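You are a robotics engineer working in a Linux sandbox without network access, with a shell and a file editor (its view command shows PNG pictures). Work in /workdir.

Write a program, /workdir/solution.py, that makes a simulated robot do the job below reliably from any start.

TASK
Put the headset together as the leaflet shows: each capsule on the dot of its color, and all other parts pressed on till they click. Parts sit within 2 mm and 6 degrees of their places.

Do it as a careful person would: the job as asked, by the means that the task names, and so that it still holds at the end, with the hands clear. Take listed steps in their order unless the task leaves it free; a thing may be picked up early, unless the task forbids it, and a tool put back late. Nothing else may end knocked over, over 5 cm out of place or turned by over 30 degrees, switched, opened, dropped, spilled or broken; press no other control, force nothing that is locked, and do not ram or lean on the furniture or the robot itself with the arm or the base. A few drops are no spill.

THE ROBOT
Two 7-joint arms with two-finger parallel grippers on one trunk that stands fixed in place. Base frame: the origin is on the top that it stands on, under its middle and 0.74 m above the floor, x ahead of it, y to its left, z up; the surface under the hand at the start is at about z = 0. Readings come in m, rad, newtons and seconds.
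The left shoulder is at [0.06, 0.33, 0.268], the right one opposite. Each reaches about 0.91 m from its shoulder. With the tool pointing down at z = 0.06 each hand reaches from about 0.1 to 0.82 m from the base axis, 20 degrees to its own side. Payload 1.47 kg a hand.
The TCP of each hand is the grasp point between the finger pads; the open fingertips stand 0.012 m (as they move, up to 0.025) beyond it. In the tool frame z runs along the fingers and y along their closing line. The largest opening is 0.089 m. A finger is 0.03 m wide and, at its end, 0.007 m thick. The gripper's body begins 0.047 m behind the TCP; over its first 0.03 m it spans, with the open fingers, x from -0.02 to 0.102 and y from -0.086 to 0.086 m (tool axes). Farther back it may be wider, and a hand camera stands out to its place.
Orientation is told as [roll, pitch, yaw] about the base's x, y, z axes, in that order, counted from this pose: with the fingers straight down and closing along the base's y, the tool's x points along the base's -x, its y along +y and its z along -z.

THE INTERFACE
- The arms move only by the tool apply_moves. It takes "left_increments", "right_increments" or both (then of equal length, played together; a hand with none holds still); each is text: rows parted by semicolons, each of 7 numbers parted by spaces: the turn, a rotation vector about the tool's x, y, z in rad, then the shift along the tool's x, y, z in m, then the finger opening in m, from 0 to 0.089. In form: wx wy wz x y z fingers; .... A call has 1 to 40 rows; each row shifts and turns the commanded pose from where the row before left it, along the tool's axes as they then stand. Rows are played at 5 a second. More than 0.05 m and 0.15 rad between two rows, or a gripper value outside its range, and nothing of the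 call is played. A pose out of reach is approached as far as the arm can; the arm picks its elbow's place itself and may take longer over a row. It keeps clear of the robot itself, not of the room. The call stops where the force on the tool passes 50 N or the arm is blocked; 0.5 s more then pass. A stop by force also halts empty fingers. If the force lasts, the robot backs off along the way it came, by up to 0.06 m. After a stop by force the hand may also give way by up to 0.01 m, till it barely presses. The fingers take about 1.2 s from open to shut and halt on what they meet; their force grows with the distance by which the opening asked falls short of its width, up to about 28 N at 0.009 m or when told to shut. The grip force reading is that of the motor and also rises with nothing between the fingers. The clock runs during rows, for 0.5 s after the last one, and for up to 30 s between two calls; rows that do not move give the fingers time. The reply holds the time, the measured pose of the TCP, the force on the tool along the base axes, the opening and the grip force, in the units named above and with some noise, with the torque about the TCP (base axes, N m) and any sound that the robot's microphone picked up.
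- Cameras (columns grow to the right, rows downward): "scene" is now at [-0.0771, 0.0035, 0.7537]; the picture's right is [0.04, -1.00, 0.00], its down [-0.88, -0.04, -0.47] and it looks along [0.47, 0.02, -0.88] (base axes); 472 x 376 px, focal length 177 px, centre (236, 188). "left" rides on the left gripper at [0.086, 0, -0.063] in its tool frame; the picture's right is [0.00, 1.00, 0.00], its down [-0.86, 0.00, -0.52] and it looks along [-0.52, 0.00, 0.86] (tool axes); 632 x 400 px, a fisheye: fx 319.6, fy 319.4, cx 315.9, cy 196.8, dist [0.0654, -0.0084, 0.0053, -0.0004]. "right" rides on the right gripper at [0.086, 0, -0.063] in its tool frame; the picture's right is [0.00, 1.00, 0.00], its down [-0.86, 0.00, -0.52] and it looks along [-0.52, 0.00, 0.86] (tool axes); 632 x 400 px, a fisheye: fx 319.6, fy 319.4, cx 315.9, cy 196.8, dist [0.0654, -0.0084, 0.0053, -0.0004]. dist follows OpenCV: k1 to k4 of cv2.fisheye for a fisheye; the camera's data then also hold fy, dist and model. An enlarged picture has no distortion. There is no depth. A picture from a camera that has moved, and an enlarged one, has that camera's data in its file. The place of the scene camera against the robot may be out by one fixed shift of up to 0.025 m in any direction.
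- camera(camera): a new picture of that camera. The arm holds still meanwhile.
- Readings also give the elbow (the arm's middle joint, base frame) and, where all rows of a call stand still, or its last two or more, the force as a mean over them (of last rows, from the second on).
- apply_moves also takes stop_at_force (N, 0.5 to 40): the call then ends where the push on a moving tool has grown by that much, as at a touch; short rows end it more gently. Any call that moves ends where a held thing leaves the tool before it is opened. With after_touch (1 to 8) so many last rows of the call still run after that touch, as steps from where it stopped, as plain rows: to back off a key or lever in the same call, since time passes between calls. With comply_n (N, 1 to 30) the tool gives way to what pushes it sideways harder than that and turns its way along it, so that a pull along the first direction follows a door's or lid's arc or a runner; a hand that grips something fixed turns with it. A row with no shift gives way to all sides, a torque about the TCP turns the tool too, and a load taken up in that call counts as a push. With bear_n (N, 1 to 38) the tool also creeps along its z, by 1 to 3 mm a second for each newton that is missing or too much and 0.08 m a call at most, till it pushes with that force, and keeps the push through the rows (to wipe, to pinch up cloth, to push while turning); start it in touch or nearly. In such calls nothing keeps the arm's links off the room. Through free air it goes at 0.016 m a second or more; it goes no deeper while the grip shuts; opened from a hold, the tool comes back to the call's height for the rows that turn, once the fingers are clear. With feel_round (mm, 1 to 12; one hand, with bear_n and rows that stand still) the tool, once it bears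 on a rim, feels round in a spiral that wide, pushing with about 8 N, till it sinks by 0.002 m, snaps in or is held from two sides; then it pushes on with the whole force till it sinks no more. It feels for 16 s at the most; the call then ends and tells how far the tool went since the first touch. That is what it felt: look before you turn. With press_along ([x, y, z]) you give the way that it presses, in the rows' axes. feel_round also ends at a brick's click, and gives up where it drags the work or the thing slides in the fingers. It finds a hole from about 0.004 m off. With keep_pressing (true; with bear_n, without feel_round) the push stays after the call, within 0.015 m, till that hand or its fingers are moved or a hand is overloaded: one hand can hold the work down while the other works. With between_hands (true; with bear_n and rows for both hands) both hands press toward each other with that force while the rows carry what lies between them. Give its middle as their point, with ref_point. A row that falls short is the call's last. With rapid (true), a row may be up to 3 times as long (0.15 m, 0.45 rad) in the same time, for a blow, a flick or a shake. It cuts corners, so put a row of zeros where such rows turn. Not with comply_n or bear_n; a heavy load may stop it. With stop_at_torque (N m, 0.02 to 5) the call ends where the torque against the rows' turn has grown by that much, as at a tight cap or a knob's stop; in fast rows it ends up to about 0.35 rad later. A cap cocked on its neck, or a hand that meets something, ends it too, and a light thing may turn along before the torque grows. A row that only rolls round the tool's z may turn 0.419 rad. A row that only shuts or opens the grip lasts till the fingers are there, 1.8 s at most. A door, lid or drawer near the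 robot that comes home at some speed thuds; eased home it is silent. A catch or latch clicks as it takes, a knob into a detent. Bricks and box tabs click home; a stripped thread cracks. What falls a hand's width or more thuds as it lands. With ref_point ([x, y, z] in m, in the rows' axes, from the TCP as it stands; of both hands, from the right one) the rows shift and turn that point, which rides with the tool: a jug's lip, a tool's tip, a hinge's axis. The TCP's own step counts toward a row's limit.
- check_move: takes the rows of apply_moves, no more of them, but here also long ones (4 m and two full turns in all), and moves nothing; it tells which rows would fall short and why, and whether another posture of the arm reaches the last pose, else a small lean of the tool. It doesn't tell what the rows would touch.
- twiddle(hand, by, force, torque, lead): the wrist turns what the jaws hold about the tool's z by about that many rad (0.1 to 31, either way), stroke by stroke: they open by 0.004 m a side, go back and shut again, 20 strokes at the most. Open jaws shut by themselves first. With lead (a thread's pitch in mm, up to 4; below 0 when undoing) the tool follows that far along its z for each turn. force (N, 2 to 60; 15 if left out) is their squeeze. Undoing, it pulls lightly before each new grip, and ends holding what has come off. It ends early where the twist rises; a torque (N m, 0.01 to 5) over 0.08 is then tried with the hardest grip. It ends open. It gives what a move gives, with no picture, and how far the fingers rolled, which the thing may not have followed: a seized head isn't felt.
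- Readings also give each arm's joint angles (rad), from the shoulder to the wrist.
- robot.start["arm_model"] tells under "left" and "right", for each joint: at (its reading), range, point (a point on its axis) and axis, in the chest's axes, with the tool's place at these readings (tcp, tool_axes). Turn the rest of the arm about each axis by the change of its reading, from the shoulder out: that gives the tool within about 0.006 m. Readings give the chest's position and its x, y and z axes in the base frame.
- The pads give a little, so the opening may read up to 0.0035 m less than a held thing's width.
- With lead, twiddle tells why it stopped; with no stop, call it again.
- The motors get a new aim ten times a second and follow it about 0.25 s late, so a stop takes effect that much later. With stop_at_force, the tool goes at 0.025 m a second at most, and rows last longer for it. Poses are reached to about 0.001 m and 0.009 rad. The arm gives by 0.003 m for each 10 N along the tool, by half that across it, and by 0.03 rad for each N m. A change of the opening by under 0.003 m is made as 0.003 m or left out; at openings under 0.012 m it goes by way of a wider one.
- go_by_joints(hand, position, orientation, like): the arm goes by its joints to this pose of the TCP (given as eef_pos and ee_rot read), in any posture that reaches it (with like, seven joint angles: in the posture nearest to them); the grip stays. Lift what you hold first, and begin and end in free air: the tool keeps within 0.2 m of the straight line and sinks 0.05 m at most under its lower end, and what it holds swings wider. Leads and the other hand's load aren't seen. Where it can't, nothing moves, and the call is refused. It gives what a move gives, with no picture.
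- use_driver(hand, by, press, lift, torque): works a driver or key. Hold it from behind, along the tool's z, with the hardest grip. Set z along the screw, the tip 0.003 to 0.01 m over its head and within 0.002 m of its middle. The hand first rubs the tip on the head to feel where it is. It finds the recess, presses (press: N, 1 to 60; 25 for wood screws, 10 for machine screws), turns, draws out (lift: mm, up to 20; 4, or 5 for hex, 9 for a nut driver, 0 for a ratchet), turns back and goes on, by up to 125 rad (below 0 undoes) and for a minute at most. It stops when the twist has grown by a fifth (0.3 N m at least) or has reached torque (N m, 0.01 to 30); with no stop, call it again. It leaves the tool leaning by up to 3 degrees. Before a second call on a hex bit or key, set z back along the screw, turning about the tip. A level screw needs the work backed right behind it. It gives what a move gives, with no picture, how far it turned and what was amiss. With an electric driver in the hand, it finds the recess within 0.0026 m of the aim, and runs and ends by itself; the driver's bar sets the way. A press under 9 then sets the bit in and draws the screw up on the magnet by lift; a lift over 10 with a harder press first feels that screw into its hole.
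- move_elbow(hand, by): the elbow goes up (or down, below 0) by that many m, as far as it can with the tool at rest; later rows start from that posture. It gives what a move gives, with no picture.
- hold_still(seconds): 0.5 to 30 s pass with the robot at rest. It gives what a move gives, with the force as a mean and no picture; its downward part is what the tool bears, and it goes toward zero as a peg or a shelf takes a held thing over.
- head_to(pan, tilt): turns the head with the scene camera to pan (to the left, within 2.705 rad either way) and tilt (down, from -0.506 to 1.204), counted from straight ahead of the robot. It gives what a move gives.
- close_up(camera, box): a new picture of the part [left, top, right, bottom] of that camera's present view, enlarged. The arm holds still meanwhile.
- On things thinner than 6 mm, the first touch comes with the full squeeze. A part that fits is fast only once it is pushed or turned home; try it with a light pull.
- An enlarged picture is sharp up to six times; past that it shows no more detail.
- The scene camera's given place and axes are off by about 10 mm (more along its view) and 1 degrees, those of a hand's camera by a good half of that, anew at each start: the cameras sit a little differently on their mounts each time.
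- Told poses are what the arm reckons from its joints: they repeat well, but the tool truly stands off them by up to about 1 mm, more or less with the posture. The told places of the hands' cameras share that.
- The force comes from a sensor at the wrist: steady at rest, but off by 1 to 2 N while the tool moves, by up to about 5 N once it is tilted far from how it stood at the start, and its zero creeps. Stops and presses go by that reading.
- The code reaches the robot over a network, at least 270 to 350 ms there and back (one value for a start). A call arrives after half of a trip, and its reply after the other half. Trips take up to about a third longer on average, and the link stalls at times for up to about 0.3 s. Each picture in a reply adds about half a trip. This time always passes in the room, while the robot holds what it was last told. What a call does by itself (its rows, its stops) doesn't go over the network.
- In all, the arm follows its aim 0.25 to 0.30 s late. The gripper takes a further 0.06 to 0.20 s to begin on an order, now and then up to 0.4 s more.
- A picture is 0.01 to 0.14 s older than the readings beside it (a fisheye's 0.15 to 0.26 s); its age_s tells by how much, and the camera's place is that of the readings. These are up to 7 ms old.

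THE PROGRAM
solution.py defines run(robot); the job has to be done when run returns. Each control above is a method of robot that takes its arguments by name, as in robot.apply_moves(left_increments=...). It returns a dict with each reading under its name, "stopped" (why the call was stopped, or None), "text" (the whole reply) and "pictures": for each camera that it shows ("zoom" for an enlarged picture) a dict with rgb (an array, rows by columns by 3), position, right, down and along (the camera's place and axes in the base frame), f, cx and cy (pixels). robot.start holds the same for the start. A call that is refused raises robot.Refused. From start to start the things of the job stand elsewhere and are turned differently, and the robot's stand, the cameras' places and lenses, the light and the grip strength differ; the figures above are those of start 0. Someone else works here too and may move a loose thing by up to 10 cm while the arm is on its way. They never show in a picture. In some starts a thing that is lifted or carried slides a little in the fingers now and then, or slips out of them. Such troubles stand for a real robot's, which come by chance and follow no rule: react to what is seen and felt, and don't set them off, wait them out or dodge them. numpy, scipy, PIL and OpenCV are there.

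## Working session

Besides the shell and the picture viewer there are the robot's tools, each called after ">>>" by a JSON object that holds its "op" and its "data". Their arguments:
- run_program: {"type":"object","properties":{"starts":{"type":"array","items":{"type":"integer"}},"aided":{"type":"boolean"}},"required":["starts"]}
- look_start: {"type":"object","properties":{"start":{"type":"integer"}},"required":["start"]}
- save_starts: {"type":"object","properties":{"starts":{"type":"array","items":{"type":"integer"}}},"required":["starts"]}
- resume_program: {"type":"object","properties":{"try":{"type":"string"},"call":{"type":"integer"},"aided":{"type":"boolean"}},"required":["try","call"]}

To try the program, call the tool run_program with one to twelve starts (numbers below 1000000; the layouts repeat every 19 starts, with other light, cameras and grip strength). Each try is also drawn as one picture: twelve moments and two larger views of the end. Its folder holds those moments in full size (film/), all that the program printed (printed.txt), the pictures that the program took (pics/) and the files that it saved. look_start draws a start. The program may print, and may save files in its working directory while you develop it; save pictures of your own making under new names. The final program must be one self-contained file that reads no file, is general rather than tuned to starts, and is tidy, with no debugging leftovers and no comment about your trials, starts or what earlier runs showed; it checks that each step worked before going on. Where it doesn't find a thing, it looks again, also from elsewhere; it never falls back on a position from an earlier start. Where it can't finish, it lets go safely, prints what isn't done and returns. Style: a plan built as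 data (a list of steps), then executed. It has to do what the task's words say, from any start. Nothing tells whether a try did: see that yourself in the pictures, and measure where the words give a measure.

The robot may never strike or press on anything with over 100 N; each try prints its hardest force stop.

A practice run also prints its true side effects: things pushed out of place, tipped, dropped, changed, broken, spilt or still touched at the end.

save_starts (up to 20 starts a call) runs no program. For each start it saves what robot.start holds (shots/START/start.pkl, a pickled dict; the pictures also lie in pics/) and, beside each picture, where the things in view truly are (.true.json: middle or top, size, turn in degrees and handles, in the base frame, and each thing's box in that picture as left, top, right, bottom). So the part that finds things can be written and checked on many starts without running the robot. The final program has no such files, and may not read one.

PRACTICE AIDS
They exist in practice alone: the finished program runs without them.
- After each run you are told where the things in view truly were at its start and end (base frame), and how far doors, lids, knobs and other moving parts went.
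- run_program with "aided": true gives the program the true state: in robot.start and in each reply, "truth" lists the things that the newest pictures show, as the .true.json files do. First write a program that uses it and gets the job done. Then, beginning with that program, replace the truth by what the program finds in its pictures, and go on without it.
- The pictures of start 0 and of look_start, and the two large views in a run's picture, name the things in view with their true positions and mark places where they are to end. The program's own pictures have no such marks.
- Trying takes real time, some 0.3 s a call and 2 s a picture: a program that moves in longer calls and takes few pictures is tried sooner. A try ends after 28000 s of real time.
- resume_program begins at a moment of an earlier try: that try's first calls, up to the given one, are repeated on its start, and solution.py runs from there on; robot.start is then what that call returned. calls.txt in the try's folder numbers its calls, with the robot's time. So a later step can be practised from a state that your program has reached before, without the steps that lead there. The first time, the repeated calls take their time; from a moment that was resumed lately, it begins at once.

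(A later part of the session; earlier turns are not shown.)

```bash
cd /workdir/dev; cat shapes0.py m1_arm.py dbg.py x1.py lib.py
```

```text
def grille_shape():
    s = Shape().lathe([(0, 0), (23.5, 0), (23.5, 15.6), (22.3, 16.8), (0, 16.8)])
    s.ring(1.2, 17, count=6)
    for k in (1, 2, 3):
        for at in radial(np.arange(6 * k) * np.pi / (3 * k)) * 4.76 * k:
            s.ring(1.2, 17, at[:2], count=6)
    return s
CAPSULE = Shape().lathe([(0, 0), (14, 0), (14, 15.9), (13, 16.9), (0, 16.9)]).ring(10.5, 17.05).ring(4.1, 17.05, count=36)
GRILLE = grille_shape()
GRILLE_BODY = Shape().lathe([(0, 0), (23.5, 0), (23.5, 15.6), (22.3, 16.8), (0, 16.8)])
CUSHION = Shape().lathe([(24, 0), (27, 0), (28.4, 6), (28.1, 12), (25.6, 16.4), (21.5, 17), (16.9, 16.1), (15.5, 10), (24, 8)], smooth=(2, 3, 4, 5, 6))
FOAM = Shape().lathe([(0, 0), (9.5, 0), (10.2, 15.1), (8.3, 21), (5, 23.4), (0, 23.4)], smooth=(3, 4))
BOOM = (Shape().prism(rectangle(0, 0, 7.9, 7.9), 0, 12.45, 0.9)
        .prism(strip([(0, -6), (1.2, -23.06), (6.76, -39.17), (16.84, -53.59), (32.54, -65.91), (46.02, -71.26)], 3), 0.2, 8.65)
        .lathe([(0, 0), (8.5, 0), (8.5, 9), (7.5, 10), (4.5, 10), (4.5, 23), (3.5, 24), (0, 24)], (52.1, -73.7), count=36))
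CUP = Shape().lathe([(0, 1.8), (25.45, 1.8), (25.45, 8.7), (20, 8.9), (20, 12.7), (18.8, 13.9), (15.45, 13.9), (14.45, 12.9), (14.45, 5.1), (0, 5.1)]).ring(11, 5.15)
LUG = (Shape().prism([(-72.2, -5.1), (-89.7, -20.15), (-92.1, -23.5), (-92.8, -28), (-90.9, -32.6), (-86.6, -35.65), (-81.45, -35.7), (-59.05, -20.6)], 0, 2.75, 1.1)
       .prism(rectangle(-84, -27, 3.8, 2.35), 2.75, 9.7, 0.7))
FRAME = Shape().join(LUG)
for x in (-50, 50):
    FRAME.join(CUP, (x, 0, 0)).prism(rectangle(x, 29.7, 7.8, 9.7), 0.8, 7.8)


# ----------------------------------------------------------------------------
# A hand. Its pose is level when the fingers point down: z up, x away from its camera.
# ----------------------------------------------------------------------------

TOOL_AXES = np.diag([-1.0, 1.0, -1.0])
WIDEST = 89.0


def fingertips(opening):
    """How far below the grasp point the fingertips are at this opening."""
    return float(np.interp(opening, [0, 16, 28, 47, 57, 70, 89],
                           [24.4, 25.4, 25.1, 23.3, 21.7, 18.8, 12.2]))


def fingers_shape(opening):
    shape = Shape()
    for side in (-1, 1):
        shape.prism(rectangle(0, side * (opening / 2 + 5.5), 16, 6), -fingertips(opening) - 1, 40, 50)
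    return shape


class Hand:
    def __init__(self, robot, side):
        self.robot, self.side = robot, side
        self.reply = robot.start
        self.aim = self.pose
        self.asked = self.opening
        self.lens = robot.start["pictures"][side]
        self.camera = self.pose.inverse() * told_place(self.lens)
        self.mount = Pose()

    def reading(self, name):
        return np.array(self.reply[f"{self.side}_{name}"], float)

    @property
    def pose(self):
        return Pose(self.reading("eef_pos") * 1000,
                    Rotation.from_euler("xyz", self.reading("ee_rot")).as_matrix())

    @property
    def opening(self):
        return float(self.reading("width")) * 1000

    def rows(self, poses, opening):
        rows, at = [], self.aim
        for pose in poses:
            step = at.inverse() * pose
            numbers = [*TOOL_AXES @ Rotation.from_matrix(step.R).as_rotvec(),
                       *TOOL_AXES @ step.p / 1000, opening / 1000]
            rows.append(" ".join(f"{n:.6f}" for n in numbers))
            at = pose
        return "; ".join(rows)

    def between(self, start, goal, stride, swing=0.14):
        rotvec = Rotation.from_matrix(goal.R @ start.R.T).as_rotvec()
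        count = max(1, math.ceil(np.linalg.norm(goal.p - start.p) / stride),
                    math.ceil(np.linalg.norm(rotvec) / swing))
        return [start.nudged(np.r_[goal.p - start.p, rotvec] * (i + 1) / count) for i in range(count)]

    def play(self, poses, opening=None, **options):
        if opening is not None:
            self.asked = opening
        self.reply = self.robot.apply_moves(**{self.side + "_increments": self.rows(poses, self.asked)}, **options)
        self.aim = self.pose if self.reply["stopped"] or "bear_n" in options else poses[-1]
        extra = [l for l in self.reply["text"].split("\n") if not l.startswith(("left", "right", "chest", "head", "clock"))]
        print(f"  {self.reply['clock']} {self.side} p{self.pose.p.round(1)} err{(self.pose.p - poses[-1].p).round(1)} tilt{self.pose.tilt:.3f} F{self.reading('ft_force')} T{self.reading('torque')} w{self.opening:.1f} g{self.reading('gripper_force')}", options or "", *extra)
        return self.reply

    def move(self, *goals, opening=None, stride=40, **options):
        poses = []
        for goal in goals:
            poses += self.between(poses[-1] if poses else self.aim, goal, stride)
        for i in range(0, len(poses), 40):
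            self.play(poses[i:i + 40], opening, **options)
        return self.reply

    def grip(self, opening):
        return self.play([self.aim], opening)

    def look(self, points, blockers=()):
        """A close-up of the points."""
        place = self.pose * self.camera * self.mount
        q = (np.array(points, float) - place.p) @ place.R
        off_axis = np.arctan2(np.hypot(q[:, 0], q[:, 1]), q[:, 2])
        bent = off_axis * (1 + sum(k * off_axis ** (2 * i + 2) for i, k in enumerate(self.lens["dist"])))
        pixels = unit(q[:, :2]) * bent[:, None] * self.lens["f"] + [self.lens["cx"], self.lens["cy"]]
        size = np.array(self.lens["rgb"].shape[1::-1])
        middle = (pixels.min(0) + pixels.max(0)) / 2
        half = np.maximum(np.ptp(pixels, axis=0) / 2, 52)
        low = np.clip(middle - half, 0, size - 100)
        high = np.clip(middle + half, low + 100, size)
        picture = self.robot.close_up(camera=self.side, box=[int(v) for v in (*low, *high)])["pictures"]["zoom"]
        return View(picture, self.mount, [(fingers_shape(self.opening), self.pose), *blockers])


_n = itertools.count()
def show(view, items, tag=""):
    im = np.clip(255 * (view.image / 255.) ** 0.7, 0, 255).astype("u1")
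    for shape, pose in items:
        pts, tan = view.outline(shape, pose)
        if not len(pts): continue
        px, nr = view.trace(pts, tan, pose)
        off, cl = view.nearest_edges(px, nr, 3)
        for p, o, c in zip(px, off, cl):
            cv2.circle(im, tuple((np.clip(p, -1e4, 1e4) * 16).round().astype(int).tolist()), 16, (0, 255, 0) if abs(o) < 1 and c > 0.4 else (255, 0, 255), -1, cv2.LINE_AA, 4)
    im = im[::-1, ::-1].copy()
    cv2.putText(im, tag, (5, 40), 0, 0.8, (0, 200, 255), 2)
    cv2.imwrite(f"dbg_{next(_n):03d}.png", im[:, :, ::-1])
np.set_printoptions(precision=2, suppress=True)


def ball(p, r): return np.array(p) + r * np.vstack([np.eye(3), -np.eye(3)])
def run(robot):
    L, R = Hand(robot, "left"), Hand(robot, "right")
    L.mount = Pose([2.84, -1.16, 13.52], turn(np.array([0.55, -0.82, -0.13]) * 0.01))
    R.move(Pose.level([330, -420, 330]))
    h = L
    F = Pose.level([331.9, 8.6, 0], -1.5565)
    def pick(shape, xy, yaw, width, tip, squeeze=0, lever=20, ayaw=0, spin=0, big=40):
        g = Pose.level([*xy, 0], ayaw)
        h.move(Pose.level([*h.aim.p[:2], 100], h.aim.yaw), Pose.level([*xy, 100], yaw), Pose.level([*xy, 75], yaw), opening=width + 16)
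        v = h.look(ball(g([0, 0, 8]) if shape is not BOOM else g([26, -37, 8]), big))
        f = locate(v, shape, g, [6, 6, 0, 0, 0, spin], [5, 5, 3, 0, 0, spin], lever)
        print("part", f.pose.p, f.pose.yaw, f.quality, f.count); show(v, [(shape, f.pose)], "pick")
        goal = Pose.level([*f.pose.p[:2], tip + fingertips(width)], yaw if shape is not BOOM else f.pose.yaw + yaw - ayaw)
        h.move(goal.shifted(UP * 25), goal)
        h.grip(squeeze)
        held = h.pose.inverse() * Pose([*f.pose.p[:2], 0], f.pose.R)
        h.move(goal.shifted(UP * 60))
        return held
    def measure(shape, held, lever=20, spin=0, big=36):
        g = h.pose * held
        v = h.look(ball(g([0, 0, 8]) if shape is not BOOM else g([26, -37, 8]), big))
        f = locate(v, shape, g, [3, 1, 3, 0, 0, spin], [5, 5, 5, 0.02, 0.05, spin], lever, h.pose.R, step=1)
        now = h.pose.inverse() * f.pose
        print("held", held.p, "->", now.p, Rotation.from_matrix(now.R).as_rotvec(degrees=True), f.quality, f.count); show(v, [(shape, f.pose)], "held")
        return now
    def under():
        back = h.aim
        h.move(Pose.level([*back.p[:2], 150], back.yaw), Pose.level([300, 50, 330], 0))
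        R.move(Pose([300, -160, 230], turn([0, 0, np.pi / 2]) @ turn([0, -1.4, 0])))
        R.play([R.aim] * 2)
        R.look(ball(h.pose([0, 0, -25]), 40))
        R.move(Pose.level([330, -420, 330]))
    # red capsule
    held = pick(CAPSULE, (255.5, 236.4), 0.3, 28, 10, big=28)
    held = measure(CAPSULE, held, big=25)
    seat = F([50, 0, 5.1])
    h.move(Pose.level([seat[0] + 40, seat[1], 75], 0))
    v = h.look(ball(seat, 35), [(CAPSULE, h.pose * held)])
    f = locate(v, FRAME, F, [3, 3, 0, 0, 0, 0], [5, 5, 3, 0, 0, 0.002], 60)
    print("frame", f.pose.p, f.pose.yaw, f.quality, f.count); show(v, [(FRAME, f.pose)], "seat")
    held = measure(CAPSULE, held, big=25)
    goal = Pose.level(f.pose([50, 0, 5.1]) - held.p, 0)
    print("goal", goal.p)
    h.move(goal.shifted(UP * 30), goal.shifted(UP * 12))
    h.look(ball(seat, 35))
    h.move(goal.shifted(-UP * 2), stride=1.5, stop_at_force=4)
    h.grip(42)
    h.move(goal.shifted(UP * 60))
    h.look(ball(seat, 35))
    # grille
    held = pick(GRILLE, (327, -118.5), 0, 47, 6, spin=0.53, lever=14)
    held = measure(GRILLE, held, spin=0.05)
    under()
    h.move(Pose.level([seat[0] + 45, seat[1], 80], 0))
    S = Shape().join(FRAME).join(CAPSULE, (50, 0, 5.1))
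    v = h.look(ball(seat, 35), [(GRILLE, h.pose * held)])
    f = locate(v, S, F, [3, 3, 0, 0, 0, 0], [5, 5, 3, 0, 0, 0.002], 60)
    print("frame", f.pose.p, f.pose.yaw, f.quality, f.count); show(v, [(S, f.pose)], "seat")
    held = measure(GRILLE, held, spin=0.05)
    goal = Pose.level(f.pose([50, 0, 8.9]) - held.p, 0)
    print("goal", goal.p)
    h.move(goal.shifted(UP * 30), goal.shifted(UP * 8))
    h.move(goal.shifted(-UP * 2), stride=1.5, stop_at_force=4)
    for n in (8, 14, 20, 26):
        h.play([h.aim] * 8, bear_n=n)
    measure(GRILLE, held, spin=0.05)
    h.grip(62)
    h.move(goal.shifted(UP * 60))
    h.look(ball(seat + UP * 10, 35))
    # cushion
    held = pick(CUSHION, (335.4, 201.8), 0.3, 57, 5, big=45)
    held = measure(CUSHION, held, big=40)
    under()
    h.move(Pose.level([seat[0] + 50, seat[1], 90], 0))
    h.look(ball(seat + UP * 10, 35))
import json,cv2,numpy as np
def load(path):
    j=json.load(open(path+'.json'))
    for k in('position','right','down','along','dist'):
        if k in j:j[k]=np.array(j[k])
    j['rgb']=cv2.imread(path+'.png')[:,:,::-1].copy()
    return j
def use(*files,g=None):
    g={} if g is None else g
    exec(compile(''.join(open('/workdir/dev/'+f).read() for f in files),'cat','exec'),g)
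    return g
```

```bash
cd /workdir; ls runs runs/007_start0 runs/007_start0/pics | head -100; cat runs/007_start0/calls.txt | cut -c1-200; cat mont.py tab.py
```

```text
runs:
002_start1
003_start0
004_start0
006_start0
007_start0

runs/007_start0:
calls.txt
dbg_000.png
dbg_001.png
dbg_002.png
dbg_003.png
dbg_004.png
dbg_005.png
dbg_006.png
dbg_007.png
dbg_008.png
dbg_009.png
dbg_010.png
film
film.png
pics
printed.txt
solution.py

runs/007_start0/pics:
000_left.json
000_left.png
000_right.json
000_right.png
000_scene.json
000_scene.png
004_zoom.json
004_zoom.png
009_zoom.json
009_zoom.png
011_zoom.json
011_zoom.png
012_zoom.json
012_zoom.png
015_zoom.json
015_zoom.png
020_zoom.json
020_zoom.png
023_zoom.json
023_zoom.png
028_zoom.json
028_zoom.png
033_zoom.json
033_zoom.png
037_zoom.json
037_zoom.png
038_zoom.json
038_zoom.png
048_zoom.json
048_zoom.png
052_zoom.json
052_zoom.png
054_zoom.json
054_zoom.png
059_zoom.json
059_zoom.png
065_zoom.json
065_zoom.png
069_zoom.json
069_zoom.png
1 2.4 s apply_moves
2 6.3 s apply_moves
3 6.6 s close_up
4 8.3 s apply_moves
5 10.0 s apply_moves
6 11.3 s apply_moves
7 11.7 s close_up
8 15.4 s apply_moves
9 15.8 s close_up
10 16.7 s close_up
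11 19.4 s apply_moves
12 19.9 s close_up
13 23.3 s apply_moves
14 24.8 s apply_moves
15 26.1 s apply_moves
16 26.5 s close_up
17 29.0 s apply_moves
18 29.3 s close_up
19 31.0 s apply_moves
20 33.2 s apply_moves
21 34.7 s apply_moves
22 35.0 s close_up
23 38.1 s apply_moves
24 40.9 s apply_moves
25 42.3 s apply_moves
26 42.6 s close_up
27 46.9 s apply_moves
28 49.2 s apply_moves
29 49.5 s close_up
30 50.8 s close_up
31 52.8 s apply_moves
32 55.1 s apply_moves
33 57.6 s apply_moves
34 60.0 s apply_moves
35 62.5 s apply_moves
36 65.1 s apply_moves
37 65.4 s close_up
38 68.0 s apply_moves
39 70.1 s apply_moves
40 70.5 s close_up
41 74.2 s apply_moves
42 74.6 s close_up
43 76.3 s apply_moves
44 78.4 s apply_moves
45 79.7 s apply_moves
46 80.1 s close_up
47 83.8 s apply_moves
48 87.7 s apply_moves
49 89.0 s apply_moves
50 89.3 s close_up
51 93.5 s apply_moves
52 95.8 s apply_moves
53 96.3 s close_up
import sys
from PIL import Image, ImageDraw
out=sys.argv[1]; cols=int(sys.argv[2]); fs=sys.argv[3:]
rot=False; sc=1.0
if fs[0]=='-r': rot=True; fs=fs[1:]
if fs[0].startswith('-s'): sc=float(fs[0][2:]); fs=fs[1:]
ims=[Image.open(f).convert('RGB') for f in fs]
if rot: ims=[i.rotate(180) for i in ims]
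if sc!=1: ims=[i.resize((int(i.width*sc),int(i.height*sc)),Image.LANCZOS) for i in ims]
w=max(i.width for i in ims);h=max(i.height for i in ims)
W=Image.new('RGB',(w*cols,h*((len(ims)+cols-1)//cols)))
for k,i in enumerate(ims):
    ImageDraw.Draw(i).text((3,3),fs[k].split('/')[-1],fill=(255,0,255))
    W.paste(i,((k%cols)*w,(k//cols)*h))
W.save(out)
import json,glob,pickle
import sys
for s in map(int,sys.argv[1:]):
    d=pickle.load(open(f'shots/{s}/start.pkl','rb'))
    print('---',s,d['left_eef_pos'],d['right_eef_pos'],d['left_ee_rot'],d['right_ee_rot'],d['head pan, tilt'])
    seen={}
    for c in ('scene','left','right'):
        for t in json.load(open(f'shots/{s}/pics/000_{c}.true.json'))['things']:
            k=(t['name'],tuple(t['centre']))
            seen.setdefault(k,[t,''])
            if 'box' in t: seen[k][1]+=c[0]
    for k,(t,c) in sorted(seen.items()):
        print('   ',t['name'].ljust(22),t['centre'],t['size'],t['yaw'],t['tilt'],c,{a:b for a,b in t.items() if a not in('name','centre','size','yaw','tilt','box','foot_top_z')} or '')
```

View /workdir/start0/pics/000_scene.png

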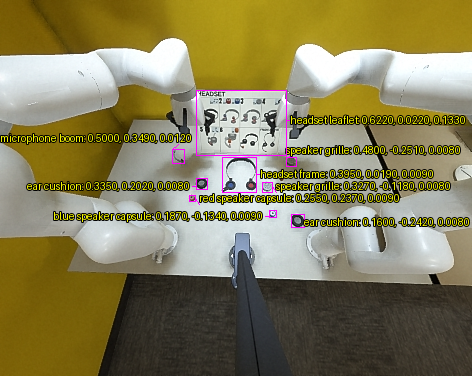

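```bash
cd /workdir; python3 mont.py /tmp/m.png 4 -s0.7 runs/007_start0/dbg_0*.png; cat runs/007_start0/printed.txt | cut -c1-220
```

```text
  2.4 right p[ 330.1 -420.1  330.1] err[ 0.1 -0.1  0.1] tilt0.006 F[ 0.1 -0.3  0.1] T[0.04 0.02 0.01] w88.9 g0.0 
  6.3 left p[256.7 235.6  75.2] err[ 1.2 -0.8  0.2] tilt0.005 F[0.  0.1 0. ] T[-0.02  0.01  0.  ] w43.7 g0.0 
part [255.68 236.37   0.17] 2.8803683005146477e-12 0.8778195255761387 306
  8.3 left p[256.1 235.8  35.3] err[ 0.4 -0.6  0.2] tilt0.003 F[0.1 0.  0. ] T[0.   0.01 0.01] w43.7 g0.1 
  10.0 left p[256.  235.8  35.4] err[ 0.3 -0.6  0.3] tilt0.003 F[-0.1  0.   0.4] T[0.01 0.   0.01] w28.1 g27.8 
  11.3 left p[256.2 236.6  95.4] err[0.5 0.2 0.3] tilt0.002 F[ 0.4 -0.1 -0.1] T[0.01 0.05 0.  ] w28.1 g28.0 
held [ -0.07   0.71 -35.4 ] -> [  0.1   -0.37 -35.21] [  0.09   0.04 -17.19] 0.7889633166631475 272
  15.4 left p[372.2 -40.5  75.5] err[-0.4  0.9  0.5] tilt0.004 F[ 0.1  0.2 -0.1] T[-0.03  0.02  0.  ] w28.1 g28.0 
frame [331.62   8.77   0.06] -1.5563435697337673 0.8771006373906117 561
held [  0.1   -0.37 -35.21] -> [  0.11  -0.01 -35.55] [  0.    -0.03 -17.19] 0.8098982779834843 267
goal [332.24 -41.21  40.71]
  19.4 left p[332.  -41.1  53. ] err[-0.2  0.1  0.3] tilt0.003 F[0.1 0.2 0. ] T[-0.03  0.01  0.01] w28.1 g27.8 
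  23.3 left p[332.2 -41.3  40.5] err[-0.  -0.1  1.8] tilt0.003 F[0.2 0.1 0.6] T[-0.01  0.03  0.01] w28.1 g28.1 {'stop_at_force': 4} stopped in row 10 (left hand): the force on the tool changed by as much as was asked; th
  24.8 left p[332.1 -41.2  40.4] err[-0.1  0.1 -0.1] tilt0.003 F[0.2 0.  0.2] T[-0.01  0.03  0.01] w41.7 g0.0 
  26.1 left p[331.6 -41.2 100.5] err[-0.6  0.  -0.2] tilt0.002 F[ 0.5  0.  -0.1] T[0.   0.07 0.  ] w41.7 g0.1 
  29.0 left p[ 327.3 -118.3   74.8] err[ 0.3  0.2 -0.2] tilt0.003 F[0.2 0.3 0.1] T[-0.04  0.03  0.  ] w62.4 g0.1 
part [ 327.6  -118.54    0.15] 0.31186715507642065 0.7064495608450662 416
  31.0 left p[ 328.4 -117.7   29.2] err[ 0.8  0.8 -0.1] tilt0.003 F[0.4 0.  0.3] T[0.   0.07 0.  ] w62.4 g0.0 
  33.2 left p[ 328.1 -117.7   29.1] err[ 0.5  0.8 -0.2] tilt0.003 F[0.2 0.  0.6] T[-0.01  0.02  0.  ] w46.0 g26.9 
  34.7 left p[ 327.8 -118.4   89.1] err[ 0.2  0.1 -0.2] tilt0.003 F[ 0.1  0.4 -0.1] T[-0.05  0.02  0.01] w46.0 g27.2 
held [ -0.49  -0.93 -29.1 ] -> [ -0.37  -0.08 -28.99] [-0.19  0.02 17.62] 0.7483754224789346 377
  38.1 left p[299.1  50.  329.9] err[-0.9  0.  -0.1] tilt0.003 F[ 0.5  0.  -0.2] T[-0.01  0.07  0.  ] w45.2 g26.0 
  40.9 right p[ 314.8 -279.8  277.4] err[  14.8 -119.8   47.4] tilt0.795 F[-0.2 -0.5  0.1] T[ 0.06 -0.01  0.  ] w88.9 g0.0 
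  42.3 right p[ 315.  -280.2  277.4] err[  15.  -120.2   47.4] tilt0.795 F[-0.1 -0.5  0.2] T[0.05 0.   0.01] w88.9 g0.0 
  46.9 right p[ 290.7 -454.7  496. ] err[-39.3 -34.7 166. ] tilt0.702 F[ 0.4 -0.1 -0.4] T[-0.01  0.11  0.  ] w88.9 g0.0 
  49.2 left p[378.7 -41.   80.4] err[1.1 0.4 0.4] tilt0.003 F[0.2 0.1 0.4] T[-0.01  0.02  0.01] w45.2 g26.0 
frame [331.62   8.05  -0.03] -1.5565659015471298 0.5468969089174626 651
held [ -0.37  -0.08 -28.99] -> [  4.6   -1.6  -25.87] [ 0.32 -0.97 14.83] 0.262719971290164 358
goal [327.73 -40.35  34.74]
  52.8 left p[328.  -39.8  42.1] err[ 0.3  0.6 -0.6] tilt0.003 F[0.4 0.  0. ] T[-0.01  0.06  0.01] w45.2 g25.3 
  55.1 left p[328.3 -40.2  33.3] err[0.6 0.2 0.6] tilt0.003 F[0.2 0.  0.1] T[0.   0.03 0.  ] w45.2 g25.6 {'stop_at_force': 4}
  57.6 left p[329.5 -41.9  32.6] err[ 1.8 -1.5 -0.1] tilt0.007 F[-0.6  0.   6.8] T[ 0.01 -0.08  0.03] w45.2 g25.7 {'bear_n': 8}
  60.0 left p[329.8 -42.2  32.5] err[ 0.3 -0.3 -0.1] tilt0.009 F[-2.4  2.6 13.5] T[ 0.08 -0.09  0.07] w45.2 g25.4 {'bear_n': 14}
  62.5 left p[330.7 -42.9  32.6] err[ 0.9 -0.7  0.1] tilt0.012 F[-3.7  4.1 21.2] T[ 0.2  -0.12  0.09] w45.2 g25.9 {'bear_n': 20}
  65.1 left p[331.1 -43.9  32.3] err[ 0.4 -1.  -0.3] tilt0.014 F[-3.   3.7 24.3] T[ 0.27 -0.1   0.1 ] w45.2 g25.7 {'bear_n': 26}
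held [  4.6   -1.6  -25.87] -> [  0.9   -0.22 -19.26] [ 0.07 -0.41 15.16] 0.611035101153454 347
  68.0 left p[331.  -43.6  32.5] err[-0.1  0.3  0.2] tilt0.014 F[0.2 0.  0.1] T[0.   0.03 0.  ] w61.6 g0.2 
  70.1 left p[325.9 -37.   80.8] err[ -1.8   3.4 -13.9] tilt0.015 F[0.3 0.1 0. ] T[-0.01  0.04  0.  ] w61.6 g0.0 
  74.2 left p[334.  205.   62.9] err[ -1.4   3.2 -12.1] tilt0.012 F[0.2 0.  0.1] T[-0.01  0.03  0.01] w72.5 g0.0 
part [335.71 201.57  -0.95] 2.022360946320389e-13 0.372837418615863 178
  76.3 left p[333.6 204.   17.6] err[-2.1  2.4 -9.1] tilt0.011 F[-4.1 -1.3 10. ] T[0.06 0.   0.06] w73.7 g3.4 
  78.4 left p[337.1 202.4  23.4] err[ 1.4  0.8 -3.3] tilt0.000 F[-3.4 -0.3 24.5] T[-0.16  0.06  0.06] w47.6 g22.2 
  79.7 left p[333.5 205.1  73.6] err[ -2.2   3.5 -13.1] tilt0.014 F[ 0.1 -0.1 -0.4] T[0.02 0.02 0.  ] w41.3 g23.3 
held [ -1.58  -0.39 -23.4 ] -> [ -0.15   2.33 -25.38] [ -0.34  -0.23 -16.9 ] 0.2625815462924887 136
  83.8 left p[300.9  53.1 317.1] err[  0.9   3.1 -12.9] tilt0.015 F[0.3 0.1 0.1] T[-0.02  0.04  0.  ] w41.3 g22.5 
  87.7 right p[ 314.9 -280.6  277.5] err[  14.9 -120.6   47.5] tilt0.796 F[-0.4 -0.9  0.4] T[ 0.08 -0.03  0.  ] w88.9 g0.1 
  89.0 right p[ 314.8 -280.6  277.8] err[  14.8 -120.6   47.8] tilt0.793 F[-0.4 -1.   0.2] T[ 0.1  -0.04  0.01] w88.9 g0.1 
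  93.5 right p[ 290.4 -455.3  495.8] err[-39.6 -35.3 165.8] tilt0.706 F[-0.1 -0.8 -0.5] T[ 0.04  0.06 -0.04] w88.9 g0.1 
  95.8 left p[381.5 -37.3  76. ] err[ -1.1   4.1 -14. ] tilt0.015 F[0.3 0.1 0.2] T[-0.04  0.04  0.  ] w39.8 g24.8 
```

View /tmp/m.png

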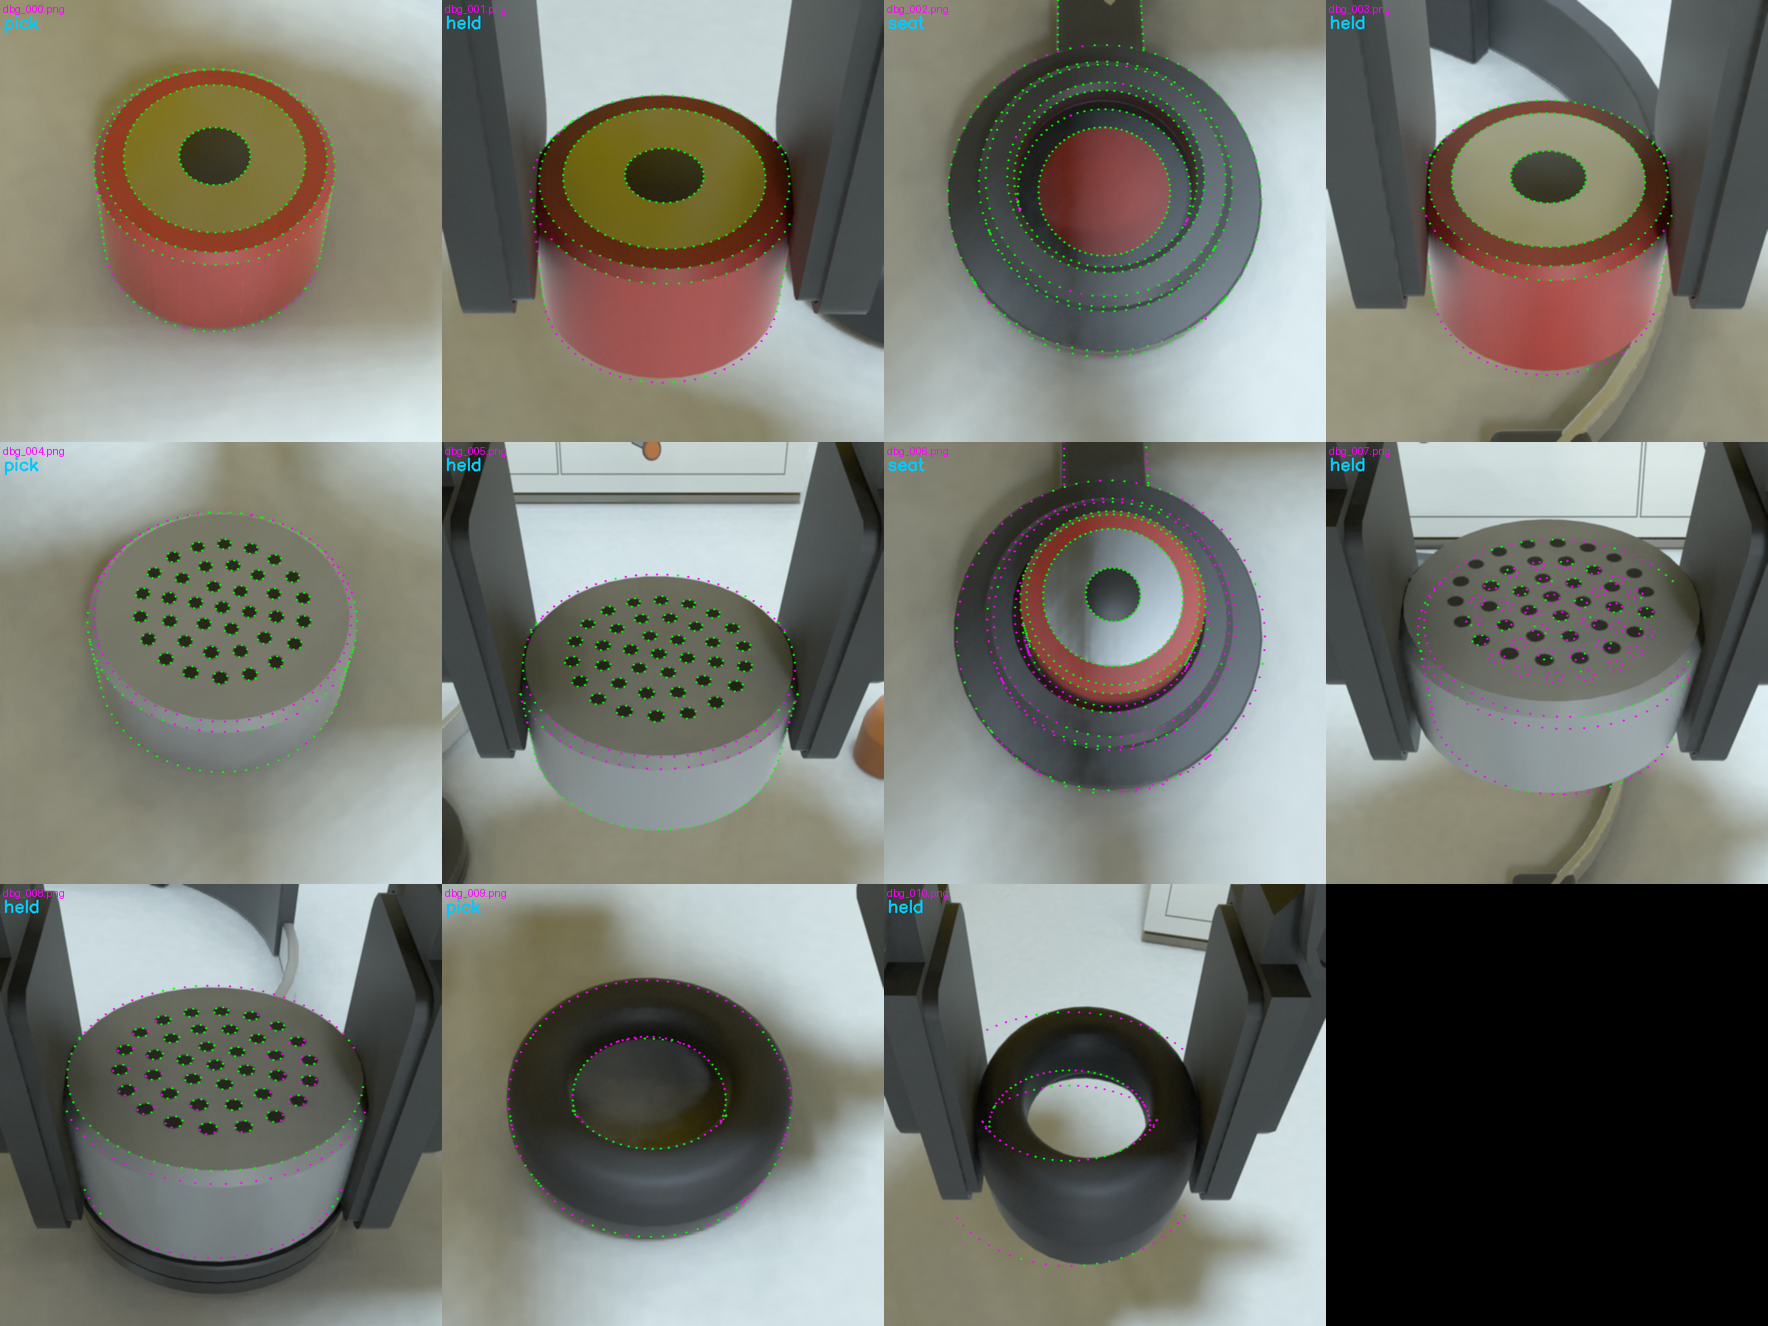

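```bash
cd /workdir/dev; cat bundle.py pm.py g5.py meas.py; cat t1.py; ls ../runs/004_start0/pics | grep png | tr '\n' ' '; cat ../runs/004_start0/solution.py | tail -60
```

```text
from meas import *
from edge import *
def bundle(items,par,free,reaches=(14,10,8,6,4,3,3,3),verbose=True,viewsig=0.15,prior={}):
    """items: (view, camname, builder(par)->Shape, posename). par: dict name->float"""
    par=dict(par)
    for i,it in enumerate(items):
        for a in 'xyz': par.setdefault(f'v{id(it[0])}{a}',0.)
    vfree=sorted({f'v{id(it[0])}{a}' for it in items for a in 'xyz'})
    p0=dict(par)
    def pts(par,it,cache,idx=None):
        v,cam,build,pn=it
        if build not in cache: cache[build]=build(par)
        sh=cache[build]
        v.setcal(np.array([par[cam+str(k)] for k in range(6)]))
        pose=np.array([par[pn+k] for k in('x','y','z')]+[par[pn+'a']*0.01])
        pose[:3]+=[par[f'v{id(v)}{a}'] for a in 'xyz']
        if idx is None: idx=sh.visible(unplace(v.C,pose))
        e=sh.e[idx]
        return idx,v.project(place(e[:,:3],pose)),v.project(place(e[:,:3]+0.1*e[:,3:6],pose)),len(sh.e)
    names=list(free)+vfree
    for reach in reaches:
        cache={};obs=[]
        for it in items:
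            idx,uv,uv2,n=pts(par,it,cache)
            t=unit(uv2-uv);nr=np.stack([-t[:,1],t[:,0]],1)
            h,w=it[0].img.shape[:2]
            ok=(uv>4).all(1)&(uv[:,0]<w-5)&(uv[:,1]<h-5)
            idx,uv,nr=idx[ok],uv[ok],nr[ok]
            off,st=it[0].peaks(uv,nr,reach)
            wt=np.clip((st-0.012)/0.04,0,1)
            obs.append((idx,uv,nr,off,wt,n))
        r=np.concatenate([o[3] for o in obs]);w0=np.concatenate([o[4] for o in obs])
        J=np.zeros((len(r),len(names)));offs=np.cumsum([0]+[len(o[0]) for o in obs])
        for k,nm in enumerate(names):
            q=dict(par);q[nm]+=1e-3
            isdim='_' in nm
            c2={} if isdim else cache
            for j,(it,o) in enumerate(zip(items,obs)):
                if not isdim and not(nm.startswith(f'v{id(it[0])}') or nm[:-1] in(it[1],it[3])): continue
                _,uv,_,n=pts(q,it,c2,o[0])
                if n!=o[5]: continue
                J[offs[j]:offs[j+1],k]=((uv-o[1])*o[2]).sum(1)/1e-3
        d=np.zeros(len(names))
        sig=np.array([viewsig if n in vfree else prior.get(n,3.0) for n in names])
        cur=np.array([par[n]-p0[n] for n in names])
        for _ in range(8):
            e=r-J@d;w=w0/(1+(e/(0.2*reach))**2)**2/25
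            d=np.linalg.solve(J.T@(J*w[:,None])+np.diag(1/sig**2),J.T@(w*r)-cur/sig**2)
        for n,x in zip(names,d): par[n]+=x
        e=r-J@d
        if verbose: print('reach',reach,'inl',np.round([((abs(e)<1)&(w0>0.3))[a:b].mean() for a,b in zip(offs[:-1],offs[1:])],2))
    cov=np.linalg.inv(J.T@(J*w[:,None])+np.diag(1/sig**2))
    print(' '.join(f'{n}={par[n]:.2f}({np.sqrt(cov[k,k]):.2f})' for k,n in enumerate(names) if n not in vfree))
    print('view offs',[[round(par[f'v{id(it[0])}{a}'],2) for a in 'xyz'] for it in items])
    ims={}
    cache={}
    for it in items:
        idx,uv,uv2,n=pts(par,it,cache)
        im=ims.setdefault(id(it[0]),np.clip(255*(it[0].pic['rgb']/255.)**0.6,0,255).astype('u1'))
        t=unit(uv2-uv);nr=np.stack([-t[:,1],t[:,0]],1)
        off,st=it[0].peaks(uv,nr,3)
        for p,o,s in zip(uv,off,st):
            cv2.circle(im,tuple((p*16).round().astype(int).tolist()),16,(0,255,0) if abs(o)<1 and s>0.02 else (255,0,255),-1,cv2.LINE_AA,4)
    return par,list(ims.values())
def sheet(ims,cols,out='/workdir/pics/m.png',sc=1.0):
    ims=[cv2.resize(i[::-1,::-1],None,fx=sc,fy=sc,interpolation=cv2.INTER_AREA) for i in ims]
    ims+=[ims[0]*0]*(-len(ims)%cols)
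    cv2.imwrite(out,np.vstack([np.hstack(ims[i:i+cols]) for i in range(0,len(ims),cols)])[:,:,::-1])
from edge import *
def box(cx,cy,a,b): return [(cx-a,cy-b),(cx+a,cy-b),(cx+a,cy+b),(cx-a,cy+b)]
def frame(p):
    s=Shape()
    for sx in(-1,1):
        at=(sx*p['f_half'],0)
        s.lathe([(0,p['f_z0']),(p['f_R'],p['f_z0']),(p['f_R'],p['f_h']),(p['f_Rb'],p['f_h']),(p['f_Rb'],p['f_hb1']),(p['f_Rb2'],p['f_hb']),(p['f_Ri2'],p['f_hb']),(p['f_Ri'],p['f_hi1']),(p['f_Ri'],p['f_fl']),(0,p['f_fl'])],at)
        s.ring(p['f_dot'],p['f_dz'],at,72)
        s.prism(box(at[0],(20+p['f_ny'])/2,p['f_nw'],(p['f_ny']-20)/2),p['f_nz0'],p['f_nz'])
    s.prism([(p[f'f_lx{i}'],p[f'f_ly{i}']) for i in range(8)],0,p['f_lz'],gap=1.1)
    s.prism(box(p['f_px'],p['f_py'],p['f_pa'],p['f_pb']),p['f_lz'],p['f_pz'],gap=0.7)
    return s
def capsule(p):
    s=Shape().lathe([(0,0),(p['c_R'],0),(p['c_R'],p['c_h1']),(p['c_R2'],p['c_h']),(0,p['c_h'])])
    return s.ring(p['c_m'],p['c_mz'],n=72).ring(p['c_d'],p['c_dz'],n=36)
def grille(p):
    s=Shape().lathe([(0,0),(p['g_R'],0),(p['g_R'],p['g_h1']),(p['g_R2'],p['g_h']),(0,p['g_h'])])
    for k,n in enumerate((1,6,12,18)):
        for i in range(n):
            a=2*np.pi*i/n+(p[f'g_a{k}']*0.01 if k else 0);r=p[f'g_r{k}'] if k else 0
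            s.ring(p['g_d'],p['g_dz'],(r*np.cos(a),r*np.sin(a)),n=8)
    return s
NU=9
def cushion(p):
    return Shape().lathe([(p[f'u_r{i}'],p[f'u_z{i}']) for i in range(NU)],smooth=(2,3,4,5,6))
def foam(p):
    return Shape().lathe([(0,0),(p['w_R0'],0),(p['w_R'],p['w_h1']),(p['w_R2'],p['w_h2']),(p['w_R3'],p['w_h']),(0,p['w_h'])],smooth=(3,4))
def boom(p):
    s=Shape().prism(box(0,0,p['b_a'],p['b_b']),0,p['b_h'],gap=0.9)
    c=np.array([(p[f'b_x{i}'],p[f'b_y{i}']) for i in range(6)])
    t=unit(np.gradient(c,axis=0));n=np.stack([-t[:,1],t[:,0]],1)*p['b_w']
    s.prism(np.vstack([c-n,(c+n)[::-1]]),p['b_z0'],p['b_z1'])
    s.lathe([(0,p['b_tz']),(p['b_R'],p['b_tz']),(p['b_R'],p['b_h1']),(p['b_R2'],p['b_h2']),(p['b_r'],p['b_h2']),(p['b_r'],p['b_h3']),(p['b_r2'],p['b_h4']),(0,p['b_h4'])],(p['b_px'],p['b_py']),n=36)
    return s
from bundle import *
from pm import *
import pickle
R='/workdir/runs/004_start0/pics/'
V=lambda n:View(load(R+n+'_zoom'))
from scipy.optimize import least_squares
pk={'052':[((327,-118,17),(327,334))],'054':[((327,-118,17),(327,290))],'057':[((327,-118,17),(323,259))],'060':[((373,-193,16),(328,333))],'063':[((373,-193,16),(322,319))],'066':[((373,-193,16),(327,317))]}
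views={n:V(n) for n in pk}
def res(x):
    o=[]
    for n,l in pk.items():
        views[n].setcal(x[:6])
        for P,uv in l: o+=list(views[n].project(np.array(P,float)+(np.r_[x[6:8],0] if P[0]<350 else np.r_[x[8:10],0]))-(631-np.array(uv)))
    o.append((views['052'].project(np.array([327,-118+23.5,15.7]))-views['052'].project(np.array([327,-118-23.5,15.7])))[0]-421)
    return np.r_[o,x[:3]*0.3,x[3:6],x[6:]]
r=least_squares(res,np.zeros(10));print(r.x.round(2),r.fun.round(1));x=r.x
v=views['052'];v.setcal(x[:6])
def back(uv,z):
    u=631-np.array(uv,float);d=v.A.T@[(u[0]-v.pic['cx'])/v.pic['f'],(u[1]-v.pic['cy'])/v.pic['f'],1];return v.C+d*(z-v.C[2])/d[2]
c=back((327,334),17);ang=[]
for uv in[(369,343),(411,352),(453,362)]:
    d=back(uv,17)-c;print(np.hypot(*d[:2]),np.arctan2(d[1],d[0]));ang.append((np.hypot(*d[:2]),np.arctan2(d[1],d[0])))
par={f'R{k}':x[k] for k in range(6)}
par.update(g_R=23.5,g_h1=15.6,g_R2=22.3,g_h=16.8,g_d=1.3,g_dz=16.9,Gx=c[0],Gy=c[1],Gz=0,Ga=ang[2][1]*100,g_a1=0,g_a2=0,g_a3=0,g_r1=ang[0][0],g_r2=ang[1][0],g_r3=ang[2][0])
par.update(w_R0=10,w_R=10,w_h1=15,w_R2=8.5,w_h2=20.5,w_R3=5,w_h=23,Wx=373+x[8],Wy=-193+x[9],Wz=0,Wa=0)
items=[(views[n],'R',grille,'G') for n in('052','054','057')]+[(views[n],'R',foam,'W') for n in('060','063','066')]
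par,ims=bundle(items,par,[k for k in par if k not in('Gz','Wz','Wa','g_a3')],reaches=(14,10,8,6,5,4,3,3),prior={k:1.0 for k in par if '_' in k},verbose=False)
pickle.dump(par,open('par_r.pkl','wb'))
import glob
f=[load(n[:-4])['rgb'] for n in sorted(glob.glob('/workdir/runs/006_start0/pics/*zoom.png'))]
sheet(ims+[f[0],f[2],f[4],f[5]],5,sc=0.6)
import sys,json,numpy as np,cv2
sys.path.insert(0,'/workdir')
from scipy.spatial.transform import Rotation as Rot
def load(path):
    j=json.load(open(path+'.json'))
    for k in('position','right','down','along','dist'):
        if k in j:j[k]=np.array(j[k])
    j['rgb']=cv2.imread(path+'.png')[:,:,::-1].copy()
    return j
def rect(pic,z,x0,y0,half,res,yaw=0,cal=None):
    """top view: image up = +x (turned by yaw), image left = +y"""
    n=int(2*half/res)
    a=(n/2-np.arange(n))*res
    X,Y=np.meshgrid(a,a,indexing='ij')
    c,s=np.cos(yaw),np.sin(yaw)
    P=np.stack([x0+c*X-s*Y,y0+s*X+c*Y,X*0+z],-1)
    A=np.array([pic['right'],pic['down'],pic['along']])
    q=(P-pic['position'])@A.T
    if cal is not None: q=(q-cal[:3])@Rot.from_rotvec(cal[3:]).as_matrix()
    u=pic['cx']+pic['f']*q[...,0]/q[...,2];v=pic['cy']+pic['f']*q[...,1]/q[...,2]
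    return cv2.remap(pic['rgb'],u.astype('f4'),v.astype('f4'),cv2.INTER_LINEAR)
from lib import *
use('v1_geom.py','v2_fit.py','shapes0.py','m1_arm.py','dbg.py',g=globals())
import time
M=Pose([2.84,-1.16,13.52],turn(np.array([0.55,-0.82,-0.13])*0.01))
for n,tool in(('033',Pose([327.8,-118.4,89.1])),('052',Pose([378.7,-41,80.4])),('054',Pose([331.1,-43.9,32.3]))):
  for n in [n] if n!='052' else ['048','052']:
    v=View(load('/workdir/runs/007_start0/pics/%s_zoom'%n),M,[(fingers_shape(45),tool)])
    print(n,v.told.p-tool.p,v.f)
    t=time.time()
    f=locate(v,GRILLE,tool*Pose.level([0,0,-29],0.31),[10,0,12,0,0.45,0.3],[5,5,5,0.05,0.1,0.1],14,step=1.2)
    h=tool.inverse()*f.pose;print(n,h.p,Rotation.from_matrix(h.R).as_euler('zyx',degrees=True),f.quality,time.time()-t)
000_left.png 000_right.png 000_scene.png 003_zoom.png 006_zoom.png 007_zoom.png 009_zoom.png 012_zoom.png 014_zoom.png 018_zoom.png 020_zoom.png 023_zoom.png 027_zoom.png 029_zoom.png 032_zoom.png 036_zoom.png 038_zoom.png 041_zoom.png 045_zoom.png 048_zoom.png 052_zoom.png 054_zoom.png 057_zoom.png 060_zoom.png 063_zoom.png 066_zoom.png 069_zoom.png 070_zoom.png 072_zoom.png 073_zoom.png 074_right.png             rows.append(' '.join('%.5f'%v for v in [*(rv/n),*d,s.w[h]]))
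            Rc=Rc@Rot.from_rotvec(rv/n).as_matrix()
        rows+=['0 0 0 0 0 0 %.4f'%s.w[h]]*hold
        s.last=s.r.apply_moves(**{h+'_increments':';'.join(rows)},**kw)
        print(h,'goal',p.round(4),'got',s.last[h+'_eef_pos'],s.last[h+'_ee_rot'],s.last['stopped'],s.last[h+'_ft_force'],s.last[h+'_width'],s.last.get(h+" joints allow a turn about the tool's z of"))
        return s.last
    def campic(s,h):
        p,R=s.pose(h)
        return dict(position=p+R@CAM,right=R@[0,1,0],down=R@[-CAX[2],0,CAX[0]],along=R@CAX,f=319.6,fy=319.4,cx=315.9,cy=196.8,dist=[0.0654,-0.0084,0.0053,-0.0004],model='fisheye')
    def zoom(s,h,P,rad):
        pic=s.campic(h)
        u,v=proj(pic,P); r=rad/np.linalg.norm(np.array(P)-pic['position'])*320
        box=[int(max(0,u-r)),int(max(0,v-r)),int(min(632,u+r)),int(min(400,v+r))]
        r=s.r.close_up(camera=h,box=box)
        print('zoom',box,r['text'],r['pictures']['zoom']['rgb'].shape)
        return r['pictures']['zoom']
    def view(s,h,P,dist,rpy,rad):
        R=Rof(rpy)
        s.go(h,np.array(P)-R@(CAM+CAX*dist),R,hold=2)
        return s.zoom(h,P,rad)
def proj(pic,P):
    d=np.array(P)-pic['position']
    x,y,z=d@pic['right'],d@pic['down'],d@pic['along']
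    if pic.get('model')=='fisheye':
        r=math.hypot(x,y)+1e-12;t=math.atan2(r,z);k=pic['dist']
        td=t*(1+k[0]*t**2+k[1]*t**4+k[2]*t**6+k[3]*t**8)
        return pic['cx']+pic['f']*td*x/r,pic['cy']+pic['fy']*td*y/r
    return pic['cx']+pic['f']*x/z,pic['cy']+pic['f']*y/z
def run(robot):
    b=Bot(robot)
    b.go('right',[0.35,-0.35,0.30],R0)
    h='left'
    # frame overall
    b.view(h,[0.395,0.019,0.005],0.30,[0,0.543,0],0.12)
    for P,rad in (([0.325,0.075,0.005],0.045),):
        b.view(h,P,0.20,[0,0.543,0],rad)
        b.zoom(h,[0.335,-0.035,0.005],0.035)
        b.view(h,P,0.19,[0,0,0],rad)
        b.view(h,P,0.21,[0,-0.55,0],rad)
        b.view(h,P,0.21,[0,-0.55,-1.2],rad)
    b.go(h,[0.35,0.2,0.15],R0)
    for P,rad in (([0.255,0.237,0.009],0.025),([0.335,0.202,0.008],0.04),([0.5,0.349,0.012],0.06)):
        b.view(h,P,0.20,[0,0.543,0],rad)
        b.view(h,P,0.19,[0,0,0],rad)
        b.view(h,P,0.21,[0,-0.55,0 if P[0]>0.4 else -1.0],rad)
        b.go(h,[0.35,0.2,0.15],R0)
    P=[0.5,0.349,0.012]
    b.view(h,P,0.21,[0,-0.55,1.2],0.06)
    b.view(h,P,0.21,[0,-0.55,-0.7],0.06)
    b.go(h,[0.35,0.35,0.3],R0)
    h='right'
    for P,rad in (([0.327,-0.118,0.008],0.035),([0.373,-0.193,0.012],0.025)):
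        b.view(h,P,0.20,[0,0.543,0],rad)
        b.view(h,P,0.19,[0,0,0],rad)
        b.view(h,P,0.21,[0,-0.55,0.5],rad)
        b.go(h,[0.35,-0.2,0.15],R0)
    b.go('right',[0.42,0.02,0.16],Rof([0,-0.5,0]))
    for bx in ([170,90,270,190],[380,90,480,190],[300,90,400,190],[380,190,480,290]):
        robot.close_up(camera='right',box=bx)
    robot.camera(camera='right')
```

```bash
cd /workdir; python3 mont.py /tmp/m.png 8 -r -s0.36 runs/004_start0/pics/*zoom.png; python3 tab.py 0
```

```text
--- 0 [0.4206, 0.1936, 0.2661] [0.435, -0.1578, 0.2509] [0.0, 0.0, 0.0] [0.0, 0.0, 0.0] [0.042, 1.084]
    blue speaker capsule   [0.187, -0.134, 0.009] [0.028, 0.028, 0.017] 113.0 0 slr 
    ear cushion            [0.16, -0.242, 0.008] [0.057, 0.057, 0.017] -151.0 0 sr 
    ear cushion            [0.335, 0.202, 0.008] [0.057, 0.057, 0.017] -130.0 0 slr 
    foam windscreen        [0.373, -0.193, 0.012] [0.02, 0.02, 0.023] 4.0 0 lr 
    headset frame          [0.395, 0.019, 0.009] [0.168, 0.2, 0.018] -89.0 0 slr 
    headset leaflet        [0.622, 0.022, 0.133] [0.42, 0.193, 0.265] -90.0 0 slr 
    microphone boom        [0.5, 0.349, 0.012] [0.068, 0.09, 0.024] -83.0 0 slr 
    red speaker capsule    [0.255, 0.237, 0.009] [0.028, 0.028, 0.017] 66.0 0 slr 
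    speaker grille         [0.327, -0.118, 0.008] [0.047, 0.047, 0.017] 78.0 0 slr 
    speaker grille         [0.48, -0.251, 0.008] [0.047, 0.047, 0.017] -62.0 0 slr 
```

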